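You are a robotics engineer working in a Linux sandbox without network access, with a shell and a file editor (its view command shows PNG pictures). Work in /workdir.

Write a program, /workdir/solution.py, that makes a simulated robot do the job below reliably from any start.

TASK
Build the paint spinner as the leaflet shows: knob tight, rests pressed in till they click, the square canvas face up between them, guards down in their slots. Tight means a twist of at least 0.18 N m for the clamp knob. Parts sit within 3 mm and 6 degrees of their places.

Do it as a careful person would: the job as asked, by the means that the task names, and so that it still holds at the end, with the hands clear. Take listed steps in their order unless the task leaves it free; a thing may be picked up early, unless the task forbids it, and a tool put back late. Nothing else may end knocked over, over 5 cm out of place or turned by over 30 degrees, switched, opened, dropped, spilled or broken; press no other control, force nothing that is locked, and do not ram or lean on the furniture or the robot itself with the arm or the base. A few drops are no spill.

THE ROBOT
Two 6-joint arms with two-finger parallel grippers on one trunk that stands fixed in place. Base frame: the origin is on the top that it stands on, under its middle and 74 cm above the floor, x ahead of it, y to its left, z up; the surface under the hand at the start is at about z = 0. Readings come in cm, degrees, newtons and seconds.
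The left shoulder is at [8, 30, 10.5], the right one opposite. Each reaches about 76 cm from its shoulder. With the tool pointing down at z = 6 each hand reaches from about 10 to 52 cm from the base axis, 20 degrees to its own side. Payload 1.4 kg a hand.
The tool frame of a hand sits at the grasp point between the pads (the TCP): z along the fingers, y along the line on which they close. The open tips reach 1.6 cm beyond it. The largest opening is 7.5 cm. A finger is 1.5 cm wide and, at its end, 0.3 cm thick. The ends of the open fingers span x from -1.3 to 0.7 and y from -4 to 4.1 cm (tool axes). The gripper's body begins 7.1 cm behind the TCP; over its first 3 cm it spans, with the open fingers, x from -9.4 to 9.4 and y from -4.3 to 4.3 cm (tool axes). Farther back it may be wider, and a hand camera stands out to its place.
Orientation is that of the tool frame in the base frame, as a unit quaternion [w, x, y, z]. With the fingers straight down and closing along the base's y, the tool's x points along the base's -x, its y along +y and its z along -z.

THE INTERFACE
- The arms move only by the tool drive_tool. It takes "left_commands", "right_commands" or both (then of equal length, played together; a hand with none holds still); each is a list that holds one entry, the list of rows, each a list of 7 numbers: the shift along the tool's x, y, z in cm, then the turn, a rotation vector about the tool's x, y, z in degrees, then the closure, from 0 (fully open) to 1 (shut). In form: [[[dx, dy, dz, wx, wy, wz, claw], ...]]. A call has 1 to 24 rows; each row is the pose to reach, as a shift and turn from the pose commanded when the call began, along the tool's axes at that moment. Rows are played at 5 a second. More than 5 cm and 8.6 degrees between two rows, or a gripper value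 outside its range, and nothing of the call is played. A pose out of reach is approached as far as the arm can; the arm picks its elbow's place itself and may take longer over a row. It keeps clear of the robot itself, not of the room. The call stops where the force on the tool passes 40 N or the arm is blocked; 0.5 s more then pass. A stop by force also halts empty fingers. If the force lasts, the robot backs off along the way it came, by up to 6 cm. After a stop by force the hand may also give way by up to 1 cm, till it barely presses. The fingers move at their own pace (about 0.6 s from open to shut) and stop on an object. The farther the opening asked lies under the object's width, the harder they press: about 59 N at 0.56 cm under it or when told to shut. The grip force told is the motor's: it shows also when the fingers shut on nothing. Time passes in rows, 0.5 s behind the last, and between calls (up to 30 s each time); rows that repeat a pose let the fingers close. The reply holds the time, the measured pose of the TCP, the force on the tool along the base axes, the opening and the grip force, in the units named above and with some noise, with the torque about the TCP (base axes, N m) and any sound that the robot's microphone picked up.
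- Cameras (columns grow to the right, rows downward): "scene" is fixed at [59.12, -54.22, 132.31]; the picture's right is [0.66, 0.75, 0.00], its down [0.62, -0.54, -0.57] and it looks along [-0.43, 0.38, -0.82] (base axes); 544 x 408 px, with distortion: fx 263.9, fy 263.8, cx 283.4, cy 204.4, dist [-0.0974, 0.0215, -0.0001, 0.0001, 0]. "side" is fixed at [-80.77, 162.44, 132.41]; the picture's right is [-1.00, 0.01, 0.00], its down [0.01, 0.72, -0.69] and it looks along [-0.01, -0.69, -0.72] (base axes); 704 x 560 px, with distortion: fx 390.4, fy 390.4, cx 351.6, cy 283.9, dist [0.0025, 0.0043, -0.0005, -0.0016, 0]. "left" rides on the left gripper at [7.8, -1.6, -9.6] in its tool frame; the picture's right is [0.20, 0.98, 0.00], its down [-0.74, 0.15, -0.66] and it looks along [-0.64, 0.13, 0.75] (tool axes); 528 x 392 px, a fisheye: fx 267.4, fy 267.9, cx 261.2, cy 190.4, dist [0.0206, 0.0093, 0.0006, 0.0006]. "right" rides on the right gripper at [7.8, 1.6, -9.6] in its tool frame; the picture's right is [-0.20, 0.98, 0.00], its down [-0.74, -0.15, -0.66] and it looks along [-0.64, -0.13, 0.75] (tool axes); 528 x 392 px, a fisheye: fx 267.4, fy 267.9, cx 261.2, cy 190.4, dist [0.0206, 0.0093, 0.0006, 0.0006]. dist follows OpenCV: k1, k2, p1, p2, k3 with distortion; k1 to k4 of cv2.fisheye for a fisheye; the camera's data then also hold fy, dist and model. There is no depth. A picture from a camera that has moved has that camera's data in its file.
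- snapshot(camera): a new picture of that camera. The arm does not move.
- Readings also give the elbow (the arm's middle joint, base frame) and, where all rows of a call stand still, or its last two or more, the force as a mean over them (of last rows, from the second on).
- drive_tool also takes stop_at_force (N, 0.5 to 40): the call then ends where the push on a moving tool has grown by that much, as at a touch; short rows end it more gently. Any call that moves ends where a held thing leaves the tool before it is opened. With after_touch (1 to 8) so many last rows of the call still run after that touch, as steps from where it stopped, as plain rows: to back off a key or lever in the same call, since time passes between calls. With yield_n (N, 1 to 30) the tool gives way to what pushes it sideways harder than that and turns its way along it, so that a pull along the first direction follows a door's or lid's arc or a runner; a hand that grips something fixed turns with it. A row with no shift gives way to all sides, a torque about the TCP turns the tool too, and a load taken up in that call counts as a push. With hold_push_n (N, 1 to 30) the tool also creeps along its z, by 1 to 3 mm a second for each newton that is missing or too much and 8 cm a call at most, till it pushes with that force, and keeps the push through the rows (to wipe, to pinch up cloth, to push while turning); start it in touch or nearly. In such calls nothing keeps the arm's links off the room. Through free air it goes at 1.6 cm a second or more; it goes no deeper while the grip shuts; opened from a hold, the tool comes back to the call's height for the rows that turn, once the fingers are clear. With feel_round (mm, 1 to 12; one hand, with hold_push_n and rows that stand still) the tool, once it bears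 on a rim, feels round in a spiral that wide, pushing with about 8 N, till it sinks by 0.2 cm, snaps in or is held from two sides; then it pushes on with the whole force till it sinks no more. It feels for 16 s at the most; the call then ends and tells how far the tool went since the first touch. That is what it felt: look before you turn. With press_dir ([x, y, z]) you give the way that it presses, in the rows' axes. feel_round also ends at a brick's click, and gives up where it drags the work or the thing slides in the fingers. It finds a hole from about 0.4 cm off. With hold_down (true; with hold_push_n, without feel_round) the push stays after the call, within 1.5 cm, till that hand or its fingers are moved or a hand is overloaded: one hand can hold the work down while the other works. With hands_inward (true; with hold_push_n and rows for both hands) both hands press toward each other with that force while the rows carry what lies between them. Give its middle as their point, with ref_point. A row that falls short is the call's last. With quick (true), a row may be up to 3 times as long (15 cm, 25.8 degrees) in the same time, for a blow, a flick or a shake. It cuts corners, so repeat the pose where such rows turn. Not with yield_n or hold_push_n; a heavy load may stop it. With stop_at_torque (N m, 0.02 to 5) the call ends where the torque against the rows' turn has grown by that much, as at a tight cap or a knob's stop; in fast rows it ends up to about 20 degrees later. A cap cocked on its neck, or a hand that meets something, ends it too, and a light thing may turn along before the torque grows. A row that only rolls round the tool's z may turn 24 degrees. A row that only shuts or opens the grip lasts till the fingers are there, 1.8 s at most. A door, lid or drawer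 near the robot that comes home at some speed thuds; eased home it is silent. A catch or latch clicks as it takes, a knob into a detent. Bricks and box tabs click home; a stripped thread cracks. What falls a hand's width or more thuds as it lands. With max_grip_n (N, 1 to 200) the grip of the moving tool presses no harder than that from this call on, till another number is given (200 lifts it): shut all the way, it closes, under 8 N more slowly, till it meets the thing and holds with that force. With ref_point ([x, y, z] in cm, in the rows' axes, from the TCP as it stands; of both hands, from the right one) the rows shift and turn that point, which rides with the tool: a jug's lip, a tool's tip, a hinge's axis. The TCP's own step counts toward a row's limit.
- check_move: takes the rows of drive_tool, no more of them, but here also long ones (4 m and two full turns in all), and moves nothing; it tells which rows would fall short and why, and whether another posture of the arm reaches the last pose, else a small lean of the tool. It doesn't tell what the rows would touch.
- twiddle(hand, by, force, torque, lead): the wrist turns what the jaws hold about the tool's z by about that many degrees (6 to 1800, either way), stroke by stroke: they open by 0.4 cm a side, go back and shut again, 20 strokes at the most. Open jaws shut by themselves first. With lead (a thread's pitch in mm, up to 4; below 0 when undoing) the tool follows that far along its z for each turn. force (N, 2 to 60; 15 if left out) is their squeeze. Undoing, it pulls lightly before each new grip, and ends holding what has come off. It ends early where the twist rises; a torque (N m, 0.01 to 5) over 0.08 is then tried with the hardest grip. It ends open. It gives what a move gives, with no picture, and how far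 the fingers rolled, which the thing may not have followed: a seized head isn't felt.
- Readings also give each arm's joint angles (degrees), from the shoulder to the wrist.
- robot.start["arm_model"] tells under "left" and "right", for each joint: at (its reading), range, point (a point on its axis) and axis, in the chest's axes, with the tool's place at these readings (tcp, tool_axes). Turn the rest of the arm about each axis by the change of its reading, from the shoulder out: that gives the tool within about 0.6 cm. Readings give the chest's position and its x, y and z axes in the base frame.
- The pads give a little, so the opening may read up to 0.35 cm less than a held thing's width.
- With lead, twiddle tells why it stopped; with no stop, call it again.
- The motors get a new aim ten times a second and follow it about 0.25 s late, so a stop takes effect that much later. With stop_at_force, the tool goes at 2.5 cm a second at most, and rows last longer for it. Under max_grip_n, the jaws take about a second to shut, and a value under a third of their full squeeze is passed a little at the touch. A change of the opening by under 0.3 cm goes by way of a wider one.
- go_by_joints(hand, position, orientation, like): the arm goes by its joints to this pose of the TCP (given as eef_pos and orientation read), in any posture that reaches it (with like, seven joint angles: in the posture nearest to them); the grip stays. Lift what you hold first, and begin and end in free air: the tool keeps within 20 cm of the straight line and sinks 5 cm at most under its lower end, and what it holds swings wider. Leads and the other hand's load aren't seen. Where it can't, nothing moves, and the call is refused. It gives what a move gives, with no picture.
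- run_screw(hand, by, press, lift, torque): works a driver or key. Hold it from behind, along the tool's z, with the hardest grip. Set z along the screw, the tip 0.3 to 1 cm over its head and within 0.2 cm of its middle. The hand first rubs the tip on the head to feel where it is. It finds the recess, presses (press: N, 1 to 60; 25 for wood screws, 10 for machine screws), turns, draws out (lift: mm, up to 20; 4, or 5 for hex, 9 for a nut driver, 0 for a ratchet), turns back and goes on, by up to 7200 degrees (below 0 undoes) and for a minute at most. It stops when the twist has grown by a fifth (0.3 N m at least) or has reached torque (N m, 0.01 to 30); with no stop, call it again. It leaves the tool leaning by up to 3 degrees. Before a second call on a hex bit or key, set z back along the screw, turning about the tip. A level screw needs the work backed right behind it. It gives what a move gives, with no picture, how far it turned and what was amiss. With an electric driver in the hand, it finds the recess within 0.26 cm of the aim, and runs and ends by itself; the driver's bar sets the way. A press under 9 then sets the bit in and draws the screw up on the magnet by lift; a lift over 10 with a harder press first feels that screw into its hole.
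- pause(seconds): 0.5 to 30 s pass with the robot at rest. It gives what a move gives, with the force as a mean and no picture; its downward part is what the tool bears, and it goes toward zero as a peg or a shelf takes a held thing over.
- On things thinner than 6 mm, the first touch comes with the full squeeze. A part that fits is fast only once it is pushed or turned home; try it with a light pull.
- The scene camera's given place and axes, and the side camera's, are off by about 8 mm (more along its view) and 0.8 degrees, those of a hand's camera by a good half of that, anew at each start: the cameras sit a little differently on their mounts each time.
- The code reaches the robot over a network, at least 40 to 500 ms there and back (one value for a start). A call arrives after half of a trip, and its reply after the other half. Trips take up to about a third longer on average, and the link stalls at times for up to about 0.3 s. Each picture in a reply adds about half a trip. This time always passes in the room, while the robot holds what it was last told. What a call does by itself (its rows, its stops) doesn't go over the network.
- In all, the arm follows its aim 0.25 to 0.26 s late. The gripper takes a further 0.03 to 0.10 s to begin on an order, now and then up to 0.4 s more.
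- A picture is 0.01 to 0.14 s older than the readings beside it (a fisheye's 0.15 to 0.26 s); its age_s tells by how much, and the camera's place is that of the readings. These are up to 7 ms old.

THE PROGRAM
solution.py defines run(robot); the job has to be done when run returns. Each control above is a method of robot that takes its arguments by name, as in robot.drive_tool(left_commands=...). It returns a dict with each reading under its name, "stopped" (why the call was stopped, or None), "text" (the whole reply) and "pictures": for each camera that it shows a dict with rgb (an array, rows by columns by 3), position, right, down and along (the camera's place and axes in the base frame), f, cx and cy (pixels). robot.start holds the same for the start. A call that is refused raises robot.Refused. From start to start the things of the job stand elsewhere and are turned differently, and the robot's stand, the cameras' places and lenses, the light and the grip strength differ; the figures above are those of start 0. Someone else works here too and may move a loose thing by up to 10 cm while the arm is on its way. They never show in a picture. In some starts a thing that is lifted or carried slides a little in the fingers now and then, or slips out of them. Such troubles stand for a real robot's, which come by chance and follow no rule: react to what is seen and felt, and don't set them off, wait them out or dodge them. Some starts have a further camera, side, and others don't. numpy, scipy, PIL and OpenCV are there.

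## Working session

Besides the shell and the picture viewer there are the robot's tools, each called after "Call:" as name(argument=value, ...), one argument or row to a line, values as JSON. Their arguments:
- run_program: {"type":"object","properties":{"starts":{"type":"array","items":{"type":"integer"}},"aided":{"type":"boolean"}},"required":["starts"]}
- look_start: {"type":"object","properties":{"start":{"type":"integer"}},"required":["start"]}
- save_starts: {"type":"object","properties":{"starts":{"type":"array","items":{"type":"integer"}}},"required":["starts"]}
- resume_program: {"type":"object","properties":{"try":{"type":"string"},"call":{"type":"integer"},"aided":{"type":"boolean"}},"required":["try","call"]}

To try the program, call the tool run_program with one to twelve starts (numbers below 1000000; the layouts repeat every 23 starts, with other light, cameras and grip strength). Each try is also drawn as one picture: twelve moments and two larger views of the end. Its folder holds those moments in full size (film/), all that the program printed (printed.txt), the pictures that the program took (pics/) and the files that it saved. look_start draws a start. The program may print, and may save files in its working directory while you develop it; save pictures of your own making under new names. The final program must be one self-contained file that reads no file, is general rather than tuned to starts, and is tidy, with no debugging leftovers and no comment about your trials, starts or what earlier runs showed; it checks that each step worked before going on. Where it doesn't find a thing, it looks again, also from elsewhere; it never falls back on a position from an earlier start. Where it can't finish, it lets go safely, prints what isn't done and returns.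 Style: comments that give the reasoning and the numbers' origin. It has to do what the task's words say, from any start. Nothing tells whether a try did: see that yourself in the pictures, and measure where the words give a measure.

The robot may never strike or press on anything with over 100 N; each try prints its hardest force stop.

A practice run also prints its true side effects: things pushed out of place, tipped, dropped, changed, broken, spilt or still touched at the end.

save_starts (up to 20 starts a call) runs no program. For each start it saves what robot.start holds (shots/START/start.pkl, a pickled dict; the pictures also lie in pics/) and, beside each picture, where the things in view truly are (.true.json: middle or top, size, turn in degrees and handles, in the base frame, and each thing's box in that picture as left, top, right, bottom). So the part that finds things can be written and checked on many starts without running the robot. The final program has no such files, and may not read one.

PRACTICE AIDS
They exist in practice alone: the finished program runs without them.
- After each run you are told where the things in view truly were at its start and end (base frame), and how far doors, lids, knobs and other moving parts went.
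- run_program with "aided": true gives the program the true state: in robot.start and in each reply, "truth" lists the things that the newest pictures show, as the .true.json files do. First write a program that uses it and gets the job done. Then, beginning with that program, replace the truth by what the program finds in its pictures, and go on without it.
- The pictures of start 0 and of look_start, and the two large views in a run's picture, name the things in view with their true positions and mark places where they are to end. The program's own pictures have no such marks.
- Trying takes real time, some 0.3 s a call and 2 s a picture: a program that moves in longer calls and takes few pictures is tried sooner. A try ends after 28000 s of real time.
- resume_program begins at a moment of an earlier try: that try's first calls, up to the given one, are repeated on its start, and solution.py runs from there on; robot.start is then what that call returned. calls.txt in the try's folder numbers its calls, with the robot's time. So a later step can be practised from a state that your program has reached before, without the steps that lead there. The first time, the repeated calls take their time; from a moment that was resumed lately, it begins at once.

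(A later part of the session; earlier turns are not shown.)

```bash
cd /workdir; cat dev/src/50_bench.py
```

```text
# ------------------------------------------------------------ looking round

# How far (degrees) a hand's camera may tilt from its readings.
UNCALIBRATED = np.arange(-9, 10, 3)


class Thing:
    """One part, and how well its pictures fitted."""
    numbers = itertools.count(100)

    def __init__(self, kind, pose, score):
        self.kind, self.pose, self.score = kind, pose, score
        self.name = f"{kind.name} {next(self.numbers)}"
        self.is_sure = self.is_built_in = False
        self.bad_grasps, self.times_moved = [], 0

    @property
    def middle(self):
        return place(self.pose, self.kind.middle)


class Bench:
    """What is known of the bench, its walls and the things on it, and how to learn more."""

    def __init__(self, robot):
        self.robot = robot
        # Until the bench has been looked over, all that is lower than the guards counts as
        # taken, and the walls as standing just beyond where the hands start.
        self.solids = {
            "bench": Solid.spanning([-200, -200, -50], [200, 200, 0]),
            "unseen": Solid.spanning([14, -200, 0], [200, 200, 14.5]),
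            "foot of mast": MAST[0], "mast": MAST[1],
            "leaflets": Solid.spanning([53, -200, 0], [200, 200, 200])}
        self.left, self.right = self.arms = [Arm(robot, hand, self.solids) for hand in SIDE]
        self.left.other, self.right.other = self.right, self.left
        self.set_wall(self.right.tool()[1, 3] - 9)
        self.views, self.base, self.fingers = [], None, {}
        self.things, self.mistaken = [], []
        self.sightings = {arm: [] for arm in self.arms}
        self.rng = np.random.default_rng(1)

    def set_wall(self, y):
        self.wall_y = y
        self.solids["side wall"] = Solid.spanning([-200, -300, 0], [200, y, 200])
        # An idle arm is folded up over its own shoulder and turned aside, as far as the wall allows.
        for arm, swing in zip(self.arms, (25, -np.clip(1.8 * (self.right.foot[1] - y - 14), 0, 45))):
            arm.parked = np.array([swing, -25, 90, 80, 0, 0.0])

    def look(self, arm):
        self.views.append(arm.look())
        return self.views[-1]

    def raise_hands(self):
        """Straight up first, since a hand may start between two guards. The wrist's stop
        allows that height only with the tool leaning outward."""
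        for arm in self.arms:
            tool = arm.tool()
            toward = heading(tool[:3, 3] - arm.foot)
            arm.straight(shift([*tool[:2, 3], 21]) @ hand_down(heading(-tool[:3, 0]), 24, toward), 1.5)
            arm.park(0)

    def measure_hand(self, arm):
        for lean in (0, -25, 25):
            if lean:
                arm.travel(arm.parked + [0, 0, 0, -15, 0, lean])
            self.fingers[arm] = measure_fingers(self.look(arm))
            if self.fingers[arm]:
                arm.errors[MOUNT_ERROR] = self.fingers[arm][0]
                return
        raise Trouble(f"the {arm.hand} camera does not show its fingers")

    def viewpoints(self, arm):
        """Random postures that are well clear of everything and look down, with their cameras."""
        q = self.rng.uniform([-100, -35, 25, 35, -50, -114], [100, 55, 125, 86, 50, 114], (5000, 6))
        cameras = arm.tool(q) @ arm.mount()
        good = place(cameras, [0, -0.4, 0.9])[:, 2] - cameras[:, 2, 3] < -0.65
        q, cameras = q[good], cameras[good]
        good = (arm.clearance(q, 0.5) > 2.5) & (arm.tool(q)[:, 2, 3] > 11)
        return q[good], cameras[good]

    @staticmethod
    def sharpness(view, cameras, points):
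        """Pixels to the cm on level ground, in the foreshortened direction; 0 where not shown."""
        sight = cameras[..., None, :3, 3] - points
        return view.shows(points, cameras) * view.focal[0] * sight[..., 2] / norm(sight) ** 2

    def look_over(self, arm, points, wanted):
        """Takes the picture that best covers `points`, each weighed by `wanted`."""
        q, cameras = self.viewpoints(arm)
        sharp = self.sharpness(self.narrow_view[arm], cameras, points)
        gain = np.clip((sharp - 4) / 3, 0, 1) @ wanted / (1 + np.abs(q - arm.q).max(1) / 300)
        arm.travel(q[gain.argmax()], 0.5, 2)
        return self.look(arm)

    def find_base(self, arm):
        points = grid([32, 38, 44], np.arange(-34, 10, 4), [TRAY_Z])
        wanted = np.ones(len(points))
        for _ in range(8):
            view = self.look_over(arm, points, wanted)
            guess = guess_base(view, UNCALIBRATED)
            sighting = guess is not None and sight_base(view, guess, (3, 5), 9)
            if sighting:
                self.sightings[arm].append(sighting)
                return flattened(view.pose @ sighting.seen)
            wanted[view.shows(points)] *= 0.4
        raise Trouble("the spinner base is not to be seen")

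    def calibrate_arm(self, arm):
        """Looks at the base from seven postures, as unlike each other as can be."""
        is_known, sightings = self.base is not None, self.sightings[arm]
        if not is_known:
            self.base = self.find_base(arm)
        taken, sighting = [arm.q], True
        for _ in range(14):
            q, cameras = self.camera_postures(arm, self.base[:3, 3], 28, 52, width=0.6, count=40000)
            good = (self.sharpness(self.narrow_view[arm], cameras, place(self.base, MARK_POINTS)) - 3).clip(0, 3).sum(1)
            q = q[good >= min(0.85 * good.max(), *np.sort(good)[-25 if sighting else -6:])]
            unlike = norm((q[:, None] - taken) * [2, 1, 1, 1.5, 1.5, 0.7]).min(1)
            taken.append(q[(unlike - 0.15 * np.abs(q - arm.q).max(1)).argmax()])
            arm.travel(taken[-1], 0.5, 3)
            view = self.look(arm)
            guess = self.base if len(sightings) >= 3 else guess_base(view, UNCALIBRATED)
            sighting = guess is not None and sight_base(view, guess, (3, 5), 8)
            if sighting:
                sightings.append(sighting)
                self.base = calibrate(arm, self.fingers[arm], sightings, self.base, is_known)
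            if len(sightings) == 7:
                break
        if len(sightings) < 4:
            raise Trouble(f"the {arm.hand} camera does not make out the base")
        for view in self.views:
            view.update_pose()
        arm.colour_cast = measure_colour_cast([s.view for s in sightings], self.base)

    def get_ready(self):
        self.raise_hands()
        self.narrow_view = {}
        for arm in (self.right, self.left):
            self.measure_hand(arm)
            self.narrow_view[arm] = View(self.robot.start["pictures"][arm.hand], arm, arm.q)
            self.narrow_view[arm].clear = self.narrow_view[arm].clear_of_hand(0.5)

    # The room

    def find_wall(self):
        """The side wall is no nearer than the bench's wood has been seen to go."""
        ys = np.arange(self.wall_y + 8, -130, -1.0)
        wood = plan_of(self.views, "wood", np.arange(0, 55.0), ys, 0)[0]
        is_bench = ndimage.maximum_filter1d((wood > 0.6).sum(0) >= 10, 3, origin=-1)
        self.set_wall(min(self.wall_y, ys[is_bench.argmin()] + 1.5))

    def find_leaflets(self):
        """Leaflets lean back by about 30 degrees wherever the far side of the bench shows no wood.
        Their feet are in one line, where the wood gives way to paper, 18 cm before the wall."""
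        xs, ys = np.arange(44, 66, 0.5), np.arange(self.wall_y, 90, 1.0)
        wood, seen = plan_of(self.views, "wood", xs, ys, 0, self.screens())
        paper = plan_of(self.views, "white", xs, ys, 0, self.screens())[0]
        is_bare = ~ndimage.binary_opening((wood[xs > 58] > 0.5).mean(0) < 0.4, np.ones(10))
        evidence = ((wood - paper) * seen)[:, ~is_bare].sum(1)
        foot = min(xs[np.cumsum(evidence + 1).argmax()], 58)
        del self.solids["leaflets"]
        self.solids["back wall"] = Solid.spanning([foot + 17, -200, 0], [200, 200, 200])
        for number, (run,) in enumerate(ndimage.find_objects(ndimage.label(~is_bare)[0])):
            self.solids[f"leaflet {number}"] = Solid.spanning(
                [0, ys[run][0] - 2, -1], [25, ys[run][-1] + 2, 32], shift([foot - 0.5, 0, 0]) @ turn(1, 25))

    def add_base(self):
        solids = self.solids
        solids["tray"] = Solid.spanning([-BASE_HALF, -BASE_HALF, 0], [BASE_HALF, BASE_HALF, TRAY_Z], self.base)
        solids["seat"] = Solid(self.base @ shift(UP), [1.5, 1.5, SEAT_Z - 1.15], True)
        solids["pin"] = Solid(self.base @ shift(PIN_TOP / 2 * UP), [0.5, 0.5, PIN_TOP / 2], True)
        for side in range(4):
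            frame = self.base @ turn(2, 90 * side)
            solids[f"rim {side}"] = Solid.spanning([11, -BASE_HALF, 0], [BASE_HALF, BASE_HALF, 2.7], frame)
            solids[f"post {side}"] = Solid.spanning([POST_INNER, POST_INNER, 0], [BASE_HALF, BASE_HALF, POST_TOP], frame)

    def move_base(self, base):
        """The base has been shifted, and with it all that is built onto it."""
        note('BASE MOVED', untwist(inverse(self.base) @ base))
        base = flattened(base)
        for thing in [thing for thing in self.things if thing.is_built_in]:
            self.put(thing, base @ inverse(self.base) @ thing.pose)
        self.base = base
        self.add_base()

    def screens(self, but="nothing"):
        """The solids that are large enough to hide a part from a camera."""
        cross = [thing.name for thing in self.built(BLACK_ARM, ORANGE_ARM) if " arm" not in but]
        names = ("guard", "canvas", "stand", "post", "rim", "hub", "mast", *cross)
        return [solid for name, solid in self.solids.items() if name.startswith(names) and not name.startswith(but)]

    def cover(self, arm, count, near=None):
        """Takes pictures of the bench, or of the part of it `near` some places, till all of it has been seen twice."""
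        for _ in range(count):
            points = grid(np.arange(4 if near is None else -2, 60, 3), np.arange(self.wall_y - 5, 42, 3), [0.5])
            times = np.zeros(len(points))
            for view in self.views:
                is_hidden = np.any([solid.hides(view.eye, points) for solid in self.screens()], 0)
                times += ramp(self.sharpness(view, view.pose, points), 4, 7) * np.where(is_hidden, 0.25, 1)
            wanted = np.clip(2 - times, 0, 2) ** 2 * (norm(points - arm.foot) < norm(points - arm.other.foot) + 8)
            if near is not None:
                wanted *= cdist(points[:, :2], near[:, :2]).min(1) < 13
            if wanted.sum() < (40 if near is None else 8):
                break
            arm.other.park()
            self.look_over(arm, points, wanted)
            self.find_wall()

    def survey(self):
        self.get_ready()
        for arm in (self.right, self.left):
            arm.other.park()
            self.calibrate_arm(arm)
            self.add_base()
            self.find_wall()
            self.cover(arm, 10 if arm is self.right else 7)
        self.take_stock()

    def take_stock(self):
        self.recognise_all()
        self.find_leaflets()
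        # What else lies about, such as another kit's parts, is flat and is only to be flown over.
        del self.solids["unseen"]
        self.solids["clutter"] = Solid.spanning([-200, -200, -50], [200, 200, 2.2])

    def recognise_all(self):
        for kind in KINDS:
            self.recognise(kind)
            for guard in [guard for guard in self.loose(GUARD) if not guard.is_sure][:1]:
                self.inspect(guard)
        self.add_supports()

    def add_supports(self):
        """The guards' stand and the canvas's block are mostly hidden, but go with what they carry."""
        guards = self.loose(GUARD)
        if len(guards) == GUARD.count or guards and "stand" not in self.solids:
            middle = np.mean([guard.middle for guard in guards], 0)
            self.solids["stand"] = Solid(upright([*middle[:2], 2], heading(guards[0].pose[:3, 0])), [6.3, 7.7, 2])
        for canvas in self.loose(CANVAS):
            self.solids["pedestal"] = Solid(shift([*canvas.middle[:2], 1.6]), [3.1, 3.1, 1.6], True)

    # The parts

    def loose(self, kind):
        return [thing for thing in self.things if thing.kind is kind and not thing.is_built_in]

    def built(self, *kinds):
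        return [thing for kind in kinds for thing in self.things if thing.kind is kind and thing.is_built_in]

    def put(self, thing, pose):
        """Notes where a thing is; with None, that it is no longer there."""
        for name in [name for name in self.solids if name.startswith(thing.name)]:
            del self.solids[name]
        self.things = [other for other in self.things if other is not thing]
        if pose is not None:
            kind, thing.pose = thing.kind, pose
            self.things.append(thing)
            # A guard has round corners and play along its slot, so a finger may brush past its end.
            half = kind.size / 2 - [0.6 * (kind is GUARD and thing.is_built_in), 0, 0]
            self.solids[thing.name] = Solid(pose @ shift(kind.middle), half, kind.is_round)
            for radius, low, high in kind.pins:
                self.solids[f"{thing.name} {low}"] = Solid(
                    pose @ shift((low + high) / 2 * UP), [radius, radius, (high - low) / 2], True)

    def ground_under(self, point):
        """The height of what a small part over this point would stand on."""
        supports = [solid for name, solid in self.solids.items() if name.startswith(("board", "tray")) or " arm" in name]
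        return max([0] + [round(2 * solid.half[2], 1) for solid in supports
                          if solid.distance(np.r_[point[:2], 0.6]) < 0])

    def grounds_near(self, pose):
        """The same for a place that is known to 7 mm: at an edge there are two answers."""
        return {self.ground_under(point) for point in around(pose, 0.7)[:, :3, 3]}

    def best_fit(self, kind, pose, views, reaches):
        """Fits a part standing upright. A round one that fits badly so is tried leaning and lying too."""
        screens, fits = self.screens(kind.name), []
        levels = kind.levels if len(kind.levels) == 1 else {0, self.ground_under(pose[:3, 3]) or 1.2}
        for level, start in itertools.product(sorted(levels), along(pose, 1.2, 3) if kind.turns == 2 else [pose]):
            start = shift((level - pose[2, 3]) * UP) @ start
            fitted, score = fit_part(kind, start, views, [1, 1, 0.02, 0.05, 0.05, 5], reaches, screens)
            hovers = kind.is_round and all(abs(level - ground) > 0.5 for ground in self.grounds_near(fitted))
            fits.append((fitted, score - 0.15 * hovers - 0.05 * (level == 1.2 and not kind.is_round)))
        pose, score = max(fits, key=lambda fit: fit[1])
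        if kind.is_round and 0.08 < score < 0.8:
            # Outside the tray, a part that is over something may lean on it.
            level = self.ground_under(pose[:3, 3])
            ground = np.r_[pose[:2, 3], level if level == TRAY_Z else 0.3 * pose[2, 3]]
            ways = grid([42, 90, 125, 180], range(0, 360, 45))[:12 if kind.reversible else 25]
            for start in kind.resting(ground, ways[:, 1], ways[:, 0]):
                fit = fit_part(close_up(kind), start, views, [0.7, 0.7, 0.7, 20, 20, 1], reaches, screens)
                if fit[1] > score + 0.06 and place(fit[0], kind.middle)[2] > kind.middle[2] - 0.2:
                    fits.append(fit)
        pose, score = max(fits, key=lambda fit: fit[1])
        return kind.turned_over(pose) if kind.reversible and tilt(pose) > 90 else pose, score

    def views_of(self, kind, pose):
        """The pictures at hand that would show a part at this pose, best first."""
        face = place(pose, kind.pieces[0].mean(0) * UP)
        views = [view for view in self.views if view.shows(face)
                 and not any(solid.hides(view.eye, face) for solid in self.screens(kind.name))]
        return sorted(views, key=lambda view: norm(view.eye - face) / (0.2 + view.shows(place(pose, kind.pieces[0])).mean()))

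    def solids_like(self, kind):
        return [self.solids[thing.name] for thing in self.things if thing.kind.tint == kind.tint]

    def recognise(self, kind, least=0.35):
        """Picks the parts of a kind that are still missing out of the pictures at hand, if they score at `least` so much."""
        missing = kind.count - sum(thing.kind is kind for thing in self.things)
        if not missing:
            return
        taken = self.solids_like(kind) + [Solid(shift(point), [1.2, 1.2, 1], True) for other, point in self.mistaken if other is kind]
        found = []
        for pose in likely_places(kind, self.views, (-9, self.wall_y - 2), (66, 46), missing + (9 if kind is SPACER else 3),
                                  self.screens(kind.name), taken):
            found.append(Thing(kind, *self.best_fit(kind, pose, self.views_of(kind, pose)[:5], (5, 3, 2))))
            if sum(thing.score > 0.8 for thing in found) >= missing:
                break
        for thing in sorted(found, key=lambda thing: -thing.score):
            is_new = all(norm(thing.middle - other.middle) > 1.5 for other in self.things if other.kind is kind)
            if missing and is_new and thing.score > least:
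                is_at_edge = kind.is_round and len(self.grounds_near(thing.pose)) > 1
                thing.is_sure = thing.score > 0.78 and tilt(thing.pose) < 5 and not is_at_edge and kind is not GUARD
                self.put(thing, thing.pose)
                missing -= 1
        note(kind.name, *['%.2f%s' % (t.score, '*' * (t in self.things)) for t in found])

    def camera_postures(self, arm, point, near, far, other_q=None, width=0.45, count=9000):
        """Random free postures, with their cameras, that have `point` above the fingers in the picture
        or, with a larger `width`, beside them."""
        draw = self.rng.uniform
        tools = hand_down(draw(-180, 180, count), draw(0, 75, count), draw(-180, 180, count))
        cameras = tools @ arm.mount()
        across = draw(-width, width, count)
        in_picture = unit(np.c_[across, draw(-0.45, -0.3 + ramp(abs(across), 0.45, 1.3)), np.ones(count)])
        rays = (cameras[:, :3, :3] @ in_picture[..., None])[..., 0]
        tools[:, :3, 3] = point - rays * draw(near, far, (count, 1)) - cameras[:, :3, 3]
        q = arm.joints_for(tools)
        # Turned farther back than sideways, the arm may be shut in by the other one.
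        q = q[(room_in_joints(q) > 3) & (np.abs(q[:, 0]) < 105) & (q[:, 2] > STRAIGHT)][:900]
        if len(q):
            q = q[arm.clearance(q, 0.5, other_q=other_q) > 2.5]
        return q, arm.tool(q) @ arm.mount()

    def would_show(self, arm, cameras, points, screens):
        """For each of a hand's camera poses, which of the points it would show."""
        is_hidden = np.any([screen.hides(cameras[:, None, :3, 3], points) for screen in screens], 0)
        return self.narrow_view[arm].shows(points, cameras) & ~is_hidden

    def look_closely(self, thing, count):
        """Close pictures of a thing from unlike sides. From straight above, the ceiling light would glare on it."""
        kind, views = thing.kind, []
        arm = min(self.arms, key=lambda arm: norm(thing.middle - arm.foot) + 15 * SIDE[arm.hand])
        q, cameras = self.camera_postures(arm, thing.middle, 12.5 + 0.75 * kind.size[0], 28 + 0.6 * kind.size[0], arm.other.parked)
        sights = cameras[:, :3, 3] - thing.middle
        shown = self.would_show(arm, cameras, place(thing.pose, kind.balls()[:, :3]), self.screens(kind.name))
        cost = norm(sights) / 5 + np.abs(unit(sights)[:, 2] - 0.75) * 6 - 10 * shown.mean(1)
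        for _ in range(count if len(q) else 0):
            best = (cost + np.abs(q - arm.q).max(1) / 150).argmin()
            cost += 3 * (unit(sights) @ unit(sights[best])).clip(0) ** 2
            with contextlib.suppress(OutOfReach):
                arm.travel(q[best], 0.5, 3)
                views.append(self.look(arm))
        return views

    def inspect(self, thing, is_last_resort=False):
        """Three close pictures settle what a thing is and how it lies."""
        kind, views = thing.kind, self.look_closely(thing, 3)
        if kind is GUARD:
            return self.measure_guards(thing, views)
        self.put(thing, None)
        middle, reach, reaches = thing.middle[:2], 4 + kind.size[0] / 2, (12, 8, 5, 3, 2)
        fits = [self.best_fit(kind, upright([*middle, 0], heading(thing.pose[:3, 0])), views, reaches)]
        if fits[0][1] < 0.7:
            fits += [self.best_fit(kind, start, views, reaches) for start in likely_places(
                kind, views, middle - reach, middle + reach, 1, self.screens(kind.name), self.solids_like(kind))]
        pose, thing.score = max(fits, key=lambda fit: fit[1])
        # Yellow parts have look-alikes: each other, and brass nuts of other kits. A bearing shows no red from its side.
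        thing.is_sure = thing.score > {"yellow": 0.56, "red": 0.33 if is_last_resort else 0.5}.get(kind.tint, 0.42)
        self.put(thing, pose if thing.is_sure else None)
        if not thing.is_sure:
            self.mistaken.append((kind, thing.middle))
        note('inspect', thing.name, thing.score, place(pose, kind.middle), tilt(pose))

    def measure_guards(self, first, views):
        """Close pictures of one guard show its neighbours too. Their upright ends tell where they are lengthwise."""
        self.recognise(GUARD)
        for guard in [guard for guard in self.loose(GUARD) if norm(guard.middle - first.middle) < 14]:
            pose, score = best_of(GUARD_FACE, along(guard.pose, 0.9, 4), views, [1, 0.3, 0.05, 1.5, 0.5, 2], self.screens(guard.name))
            note('measure', guard.name, score, untwist(inverse(guard.pose) @ pose))
            guard.is_sure = score > 0.3 or guard is first and guard.score > 0.75
            self.put(guard, pose if score > 0.3 else guard.pose)
        if not first.is_sure:
            self.put(first, None)

    def look_again(self, near=None):
        """Takes stock anew, of the whole bench or `near` some places. Older pictures no longer count."""
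        self.views, self.mistaken = [], []
        for arm in (self.right, self.left):
            self.cover(arm, 10 if near is None else 4, near)
        # Parts that lean are hard to make out from afar, so they are not given up for that.
        for thing in [thing for thing in self.things if not thing.is_built_in and tilt(thing.pose) < 8]:
            views, screens = self.views_of(thing.kind, thing.pose)[:4], self.screens(thing.kind.name)
            if len(views) > 1 and norm(views[1].eye - thing.middle) < 40:
                if fit_part(thing.kind, thing.pose, views, [0.2, 0.2, 0.05, 0.1, 0.1, 1], (3, 2), screens)[1] < 0.4:
                    self.put(thing, None)
        self.recognise_all()

    def find(self, kind):
        """A loose part of this kind whose place is sure. One that is missing is looked for in the
        pictures at hand, then twice more all over the bench."""
        for search in range(7):
            for thing in sorted(self.loose(kind), key=lambda thing: (not thing.is_sure, -thing.score)):
                if not thing.is_sure:
                    self.inspect(thing, search > 2)
                if thing.is_sure:
                    return thing
            if search in (2, 4):
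                self.look_again()
            else:
                self.recognise(kind, 0.15)
        raise Trouble(f"no {kind.name} is to be seen")
```

```bash
cd /workdir; sed -n 82,112p dev/src/20_arm.py; cat dev/t64.py; cat dev/ed.py; cat dev/build.py
```

```text
        """How a point of the tool moves, in cm for a degree of each joint."""
        here = place(self.tool(q), np.array(point))
        return (place(self.tool(q + 0.01 * np.eye(6)), np.array(point)) - here).T / 0.01

    # Keeping clear

    def balls(self, q, opening=None, load=None, as_read=False):
        """Centres and radii of balls that cover upper arm and forearm (12), the fifth joint's motor,
        which stands out 10 cm in front of the wrist (2), then hand and load."""
        f = chain(self.hand, q) if as_read else self.frames(q)
        held = np.vstack([hand_balls(self.hand, max(self.width, self.opening) if opening is None else opening),
                          self.load if load is None else load])
        upper = np.outer(np.linspace(0.2, 1, 5), LINKS[2])
        fore = np.c_[np.linspace(0, 24.5, 7), np.zeros(7), np.full(7, 6.0)]
        motor = np.array([[4, 0, -3.5], [7.3, 0, -7.4]])
        centres = np.concatenate([place(f[1], upper), place(f[2], fore), place(f[3], motor), place(f[6], held[:, :3])], -2)
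        return centres, np.r_[4, 3.6, 3.6, 4.2, 5.5, 5.2, 4.6, 3.6, 3.4, 3.4, 3.8, 4.6, 4, 4.4, held[:, 3]]

    def trunk(self, q):
        """Foot, shoulder, its motor and upper arm as boxes, fitted to where the robot keeps clear of itself."""
        f = chain(self.hand, q)
        return [Solid(shift(self.foot), [1.65, 9.1, 4.3]), Solid(f[0] @ shift([-1.5, 0, -2.5]), [3.9, 2.2, 6.5]),
                Solid(f[1], [2.8, 2.7, 2.8]), Solid(f[1] @ shift(13 * UP), [2.4, 1.5, 15])]

    def leeway(self, q, opening, other_q):
        """How far the hand is from where the robot, going by its readings, refuses to come nearer to
        itself. Against the robot's own shapes the large balls are 1 cm too large."""
        centres, radii = self.balls(q, opening, NO_LOAD, as_read=True)
        centres, radii = centres[..., 11:, :], (radii - (radii > 1.4))[11:]
        middle = centres.reshape(-1, 3).mean(0)
        extent = norm(centres - middle).max() + 10
import pickle,numpy as np
R=pickle.load(open('/tmp/r63_0.pkl','rb'))+pickle.load(open('/tmp/r63_1.pkl','rb'))
for name,f in (('hover own anchored',lambda r:r['z']>7.7 and r['doubt'][0]<.2),('hover unanchored',lambda r:r['z']>7.7 and r['doubt'][0]>.2),('sunk',lambda r:r['z']<7.7)):
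    S=[r for r in R if f(r) and r['tilt']<3]; print(name,len(S),'unseen',sum(not r['seen'] for r in S),'watcher unanchored',sum(r['doubt'][1]>.2 for r in S))
    for t in R[0]['e']: print(' ',t,np.percentile(np.abs([r['e'][t] for r in S]),[50,90,97],axis=0).T.round(2).tolist())
import glob
def edit(n,*pairs):
    p=glob.glob('/workdir/dev/src/%s*.py'%n)[0] if isinstance(n,int) else n; s=open(p).read()
    for a,b in zip(pairs[::2],pairs[1::2]):
        if isinstance(a,tuple):
            assert s.count(a[0])==1,(s.count(a[0]),a[0]); i=s.index(a[0]); j=s.index(a[1],i+1) if a[1] else len(s); s=s[:i]+b+s[j:]
        else:
            assert s.count(a)==1,(s.count(a),a); s=s.replace(a,b)
    open(p,'w').write(s)
import glob,sys
src=''.join(open(f).read() for f in sorted(glob.glob('/workdir/dev/src/*.py')))
for f in sys.argv[1:]: src+='\n'+open(f).read()
src+=open('/workdir/dev/harness.py').read()
compile(src,'solution.py','exec'); open('/workdir/solution.py','w').write(src)
```

```bash
cd /workdir; cat dev/t63.py; cat dev/t11.py; grep -n "def seek_guard" -A32 dev/src/40_parts.py; grep -n "def fit_part" -A50 dev/src/40_parts.py
```

```text
exec(open('lib.py').read())
import os
def note(*a): pass
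part=int(sys.argv[1]); CACHE='/tmp/g63_%d.pkl'%part; C_=pickle.load(open(CACHE,'rb')) if os.path.exists(CACHE) else {}
R=[]; M=shift(GUARD.middle)
def inplane(nom,cam): return nom@M@twist(untwist(inverse(nom@M)@cam@M)*[1,0,1,0,1,0])@inverse(M)
for i,f in enumerate(sorted(glob.glob('gfits/02[4589]*'))):
  if i%2!=part: continue
  for c in pickle.load(open(f,'rb')):
    if (c['run'][9:],c['n']) in (('123',752),('137',822),('126',907),('147',952)): continue
    cam=None
    for k in c['looks'][:10]:
        V,S=load_look(c,k); a=V[0].arm; nom=inverse(a.mount())@c['in_tool']
        if cam is None: cam=nom
        key=c['run'],k['n']; s0=V[0].pose@cam
        if key not in C_: C_[key]=seek_guard(s0,V[1],S)
        start=C_[key] if C_[key] is not None else s0; P={}
        P['j'],sc=fit_part(GUARD_FACE,start,V,[0.4,0.25,0.4,0.7,2,0.7],(8,5,3,2),S)
        P['t'],sc2=fit_part(GUARD_FACE,start,V,[0.4,0.08,0.4,0.15,2,0.15],(8,5,3,2),S)
        P['u'],_=fit_part(GUARD_FACE,start,V,[0.4,0.03,0.4,0.1,2,0.1],(8,5,3,2),S)
        P['v'],_=fit_part(GUARD_FACE,start,V,[0.4,0.015,0.4,0.05,2,0.05],(8,5,3,2),S)
        P['a']=start; P['k']=k['views'][0]['raw']@inverse(V[0].pose)@start
        if C_[key] is not None: cam=inplane(nom,inverse(V[0].pose)@P['t'])
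        if k['true'] is None: continue
        R.append(dict(run=c['run'][9:],hold=c['n'],n=k['n'],z=k['true'][0][2]-6.5,tilt=k['true'][1],seen=C_[key] is not None,doubt=[v.doubt for v in V],sc=sc2,e={t:(place(p,GUARD.middle)-k['true'][0])@p[:3,:3] for t,p in P.items()},tilts={t:tilt(p) for t,p in P.items()}))
pickle.dump(C_,open(CACHE,'wb')); pickle.dump(R,open('/tmp/r63_%d.pkl'%part,'wb'))
# whole job on a kinematic stand-in from true layouts: tests planning only. usage: t11.py part(0/1) [list]
import sys,json; sys.path.insert(0,'dev')
import lib
from lib import *
class Fake:
    Refused=ZeroDivisionError
    def __init__(s,n):
        s.start=pickle.load(open(f'shots/{n}/start.pkl','rb')); s.r={k:v for k,v in s.start.items() if k!='pictures'}; s.r['text']='click'
        s.T={h:chain(h,Arm(s,h,{}).q)[-1] for h in SIDE}; s.minw={h:0 for h in SIDE}; s.strokes=0; s.calls=0
    def drive_tool(s,**k):
        s.r['stopped']=None; s.calls+=1
        for h in SIDE:
            if h+'_commands' in k:
                r=np.array(k[h+'_commands'][0][-1]); s.T[h]=s.T[h]@twist(r[:6]); q=joints_of(h,s.T[h]); g=-SIDE[h]
                s.r.update({h+'_joint angles':[g*q[0],q[1],0,q[2],q[3],90+g*q[4],g*q[5]],h+'_eef_pos':s.T[h][:3,3],h+'_grip_width':max(s.minw[h],7.5*(1-r[6]))}); s.r['time']+=len(k[h+'_commands'][0])/5+.8
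                s.r[h+'_wrist_torque']=[0,0,.5*(s.strokes>3)]
        if 'stop_at_torque' in k:
            s.strokes+=1
            if s.strokes>3: s.r['stopped']='torque'
        return dict(s.r)
class B(Builder):
    first={SPACER:shift([18,-8,0]),BEARING:shift([18,-8,0])}
    def sight_loose(s,h,r): s.robot.minw[h.arm.hand]=h.width-.1; s.robot.r['time']+=.5
    def look_at_base(s,*a): s.robot.r['time']+=1.5; return []
    def aim(s,*a): s.robot.r['time']+=1.5; return True
    def sight_cross(s,*a): pass
    def fit_built(s,t,p,*a): return p,1
    def look_again(s,*a): pass
    def find(s,k):
        if not s.loose(k): t=Thing(k,s.first[k],1); s.put(t,t.pose)
        t=min(s.loose(k),key=lambda t:tilt(t.pose))
        if t.times_moved and tilt(t.pose)<50: s.put(t,shift(s.ground_under(t.middle)*k.is_round*UP)@flattened(t.pose))
        0; s.first=dict(s.first); s.first[k]=t.pose; return t
    def grip_cross(s,arm,*a): s.robot.minw[arm.hand]=2.7; super().grip_cross(arm,*a)
    def free_helper(s):
        super().free_helper(); s.robot.minw={h:0 for h in SIDE}
    def feel(s,h,*a): return True
def scene(s):
    r=Fake(s); b=B(r); T={}
    for f in glob.glob(f'shots/{s}/**/*.true.json',recursive=True):
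        J=json.load(open(f))
        for t in (J if isinstance(J,list) else [v for v in J.values() if isinstance(v,list)][0]):
            if t not in T.setdefault(t['name'],[]) and all(u['centre']!=t['centre'] for u in T[t['name']]): T[t['name']].append(t)
    t=T['spinner base'][0]; b.base=upright([*t['centre'][:2],0],t['yaw']+90); b.add_base(); b.set_wall(min(b.wall_y,b.base[1,3]-49))
    b.raise_hands()
    del b.solids['unseen']; b.solids['leaflets']=Solid.spanning([0,b.wall_y+20,-1],[25,b.wall_y+66,32],shift([b.base[0,3]+15,0,0])@turn(1,25))
    b.solids["clutter"] = Solid.spanning([-200, -200, -50], [200, 200, 2.2])
    for k in KINDS:
        for t in T.get(TN.get(k.name,'spinner parts board'),[]):
            th=Thing(k,true_pose({'W':np.eye(4)},k,t),1); th.tilt=t['tilt']; b.put(th,th.pose)
            if t['tilt']>8 and k.is_round:
                y=TILT.get((s%23,k.name)); print(s,k.name,t) if y is None else b.put(th,upright(t['centre'],y)@turn(1,min(t['tilt'],180-t['tilt']))@shift(-k.middle))
    b.add_supports(); b.narrow_view={}
    for arm in b.arms:
        b.narrow_view[arm] = View(r.start["pictures"][arm.hand], arm, arm.q); b.narrow_view[arm].clear = b.narrow_view[arm].clear_of_hand(0.5)
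    return b
OUT=[]; TILT={(9,'knob'):5,(13,'bearing'):-159,(1,'spacer'):179,(2,'knob'):0,(3,'bearing'):10,(8,'bearing'):-179,(13,'spacer'):15}
class REC: last_truth=[]
lib.REC=REC
def nt(*a):
    if a[0]=='==': OUT.append('%s%.0f'%(a[2][0],a[3])+'D'*(a[-1] is None))
    elif a[0]=='TROUBLE': OUT.append('!'+a[1][9:-2]+a[2][:1500])
    elif a[0]=='guards' and min(a[1])>3: OUT.append(''.join('FLNR....'[i] for i in a[2])+str(a[3]))
    elif a[0]=='canvas': OUT.append(' '.join('%.1f'%c for c,_ in a[1]))
    elif a[0]=='steady': OUT.append("(%d,%d)"%(a[1],a[3]))
import traceback; lib._tb=traceback; lib.note=nt; lib.rel=lib.tell=lib.sense=lambda *a:''
if __name__=='__main__':
  S=eval(sys.argv[2]) if len(sys.argv)>2 else range(23)
  for s in list(S)[int(sys.argv[1])::2]:
    b=scene(s); OUT.clear(); T0=time.time()
    steps=b.steps(); import os
    if os.environ.get('G'):
        steps=steps[12:]
        for t in list(b.things):
            if t.kind not in (GUARD,BOARD): b.put(t,None)
        c=Thing(CANVAS,None,1); c.is_built_in=True; b.put(c,b.base@upright(CANVAS_Z*UP,20))
    if os.environ.get('C'):
        steps=steps[11:]
        for t in list(b.things):
            if t.kind not in (GUARD,BOARD,CANVAS): b.put(t,None)
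        def add(k,P): c=Thing(k,None,1); c.is_built_in=True; b.put(c,P)
        for k,z,y in ((HUB,HUB_Z,0),(BLACK_ARM,ARM_Z,33),(ORANGE_ARM,ARM_Z,123),(KNOB,KNOB_Z,0)): add(k,b.base@upright(z*UP,y))
        for h in b.holes(): add(REST,h[2])
    for name,plan,fin in steps[:int(os.environ.get('N',99))]:
        OUT.append(name.split()[-1 if 'bear' in name else 0][:3].upper()); t0=time.time()
        try: b.install(plan,fin)
        except Exception as e:
            import traceback; OUT.append('FAILED '+(repr(e) if isinstance(e,Trouble) else traceback.format_exc()[-700:])); break
        if time.time()-t0>15: OUT.append('[%ds]'%(time.time()-t0))
    print(s,*OUT,'| cpu',round(time.time()-T0),'sim',round(b.robot.r['time']),flush=True)
245:def seek_guard(pose, view, screens):
246-    """Finds a guard that has slid by up to 5 cm or swung by up to 15 degrees in its own plane. With the picture laid
247-    out on that plane, it is a rectangle with sharp edges round it and none in it. Returns None if too few edges show."""
248-    frame, axis = pose @ shift(GUARD.middle) @ turn(0, 90), np.arange(-17, 17, 0.2)
249-    points = grid(axis, axis, [0])
250-    colours, shown = view.plan(view.smooth, frame, 17, 5)
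251-    shown &= ~np.any([screen.hides(view.eye, place(frame, points)) for screen in screens], 0).reshape(shown.shape)
252-    edges, swings, merits = [], np.arange(-15, 16, 1.5), []
253-    for way in np.eye(2, dtype=int):
254-        slope = norm(ndimage.gaussian_filter(np.log(colours / 64 + 20), [*(1.5 - 0.7 * way), 0], [*way, 0]))
255-        crests = ndimage.white_tophat(slope, 1 + 8 * way) * (slope > 0.6 * ndimage.maximum_filter(slope, 1 + 4 * way))
256-        edges.append(ramp(crests, 0.006, 0.025) * ndimage.binary_erosion(shown, iterations=2))
257-    for swing in swings:
258-        out = (np.abs(place(turn(2, -swing), points))[:, :2] - GUARD.size[::2] / 2).T.reshape(2, *shown.shape)
259-        stencils = [ramp(np.abs(a), 0.45, 0.1) * (b < -0.5) - 0.3 * (out.max(0) < -0.7) for a, b in (out, out[::-1])]
260-        merit = sum(cv2.filter2D(edge, -1, stencil, borderType=cv2.BORDER_CONSTANT) for edge, stencil in zip(edges, stencils))
261-        merits.append(np.where(norm(points) < 5, merit.ravel() - 10 * norm(points) - 2 * abs(swing), 0))
262-    i, j = np.unravel_index(np.argmax(merits), np.shape(merits))
263-    # A cm of clear edge counts about 10.
264-    if merits[i][j] > 170:
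265-        return frame @ shift(points[j]) @ turn(2, swings[i]) @ inverse(frame) @ pose
266-
267-
268-PLAN_SCALE = 3
269-
270-
271-def plan_of(views, tint, xs, ys, z, screens=()):
272-    """How much the ground at height z has a tint, as the mean of the pictures that show it."""
273-    points = grid(xs, ys, [z])
274-    total, weights = np.zeros(len(points)), np.full(len(points), 5.0)
275-    for view in views:
276-        near = np.flatnonzero(norm(points - view.eye) < min(60, 2.2 * (view.eye[2] - z)))
277-        near = near[view.shows(points[near])]
190:def fit_part(kind, pose, views, spread, reaches=(5, 3, 2), screens=()):
191-    """Moves a part's outline onto its edges in one or more pictures. `spread` says how far it may be
192-    from `pose`: cm along and degrees about its own axes. Returns the pose, and from 0 to 1 how well
193-    it fits. Of several cameras each may be off by its `doubt`, and blur may swell an outline."""
194-    start, slips = pose, np.zeros((len(views), 4))
195-    prior = np.r_[spread, np.ravel([[view.doubt if len(views) > 1 else 1e-3] * 3 + [0.3] for view in views])]
196-    about = shift(kind.middle)
197-    for reach in (*reaches, 0):
198-        moved = np.r_[untwist(inverse(start @ about) @ pose @ about), slips.ravel()]
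199-        information, gradient = np.diag(prior ** -2), moved / prior ** 2
200-        score, weight = 0.0, 1e-6
201-        for i, view in enumerate(views):
202-            seen = shift(slips[i, :3]) @ pose
203-            traced = trace(kind, seen, view, reach or 2.5, screens)
204-            if traced is None:
205-                continue
206-            points, normals, offsets, merit, shown = traced
207-            score += shown * np.mean(merit / (1 + (offsets / 1.2) ** 4))
208-            weight += shown
209-            moves = view.pixels(place(seen, points + 0.01 * np.eye(4, 3)[:, None]))
210-            pulls = ((moves[:3] - moves[3]) * normals).sum(2).T / 0.01
211-            jac = np.zeros((len(points), len(prior)))
212-            jac[:, :6] = np.c_[pulls, np.radians(np.cross(points - kind.middle, pulls))]
213-            jac[:, 6 + 4 * i:10 + 4 * i] = np.c_[pulls @ pose[:3, :3].T, np.ones(len(points))]
214-            misses, noise = offsets - slips[i, 3], 0.3 * max(reach, 1)
215-            trust = merit / (noise ** 2 + 0.36 * misses ** 2)
216-            information += jac.T @ (jac * trust[:, None])
217-            gradient -= jac.T @ (misses * trust)
218-        if reach:
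219-            step = -np.linalg.solve(information, gradient)
220-            pose = pose @ about @ twist(step[:6]) @ inverse(about)
221-            slips += step[6:].reshape(-1, 4)
222-    return pose, score / weight - 0.015 * np.sum((moved / prior)[6:] ** 2) / (4 * len(views) + 1)
223-
224-
225-def around(pose, reach):
226-    """A pose, and eight more `reach` cm around it."""
227-    return shift(grid([0, -reach, reach], [0, -reach, reach], [0])) @ pose
228-
229-
230-def along(pose, step, count):
231-    """A pose, and others that lie up to `count` steps along its x axis."""
232-    return pose @ shift(np.outer(sorted(range(-count, count + 1), key=abs), [step, 0, 0]))
233-
234-
235-def best_of(kind, starts, views, spread, screens, enough=1.0, reaches=(8, 5, 3, 2)):
236-    """The fit from the first of some poses or, unless that scores `enough`, a clearly better one from another."""
237-    fits = []
238-    for start in starts:
239-        fits.append(fit_part(kind, start, views, spread, reaches, screens))
240-        if fits[0][1] > enough:
```

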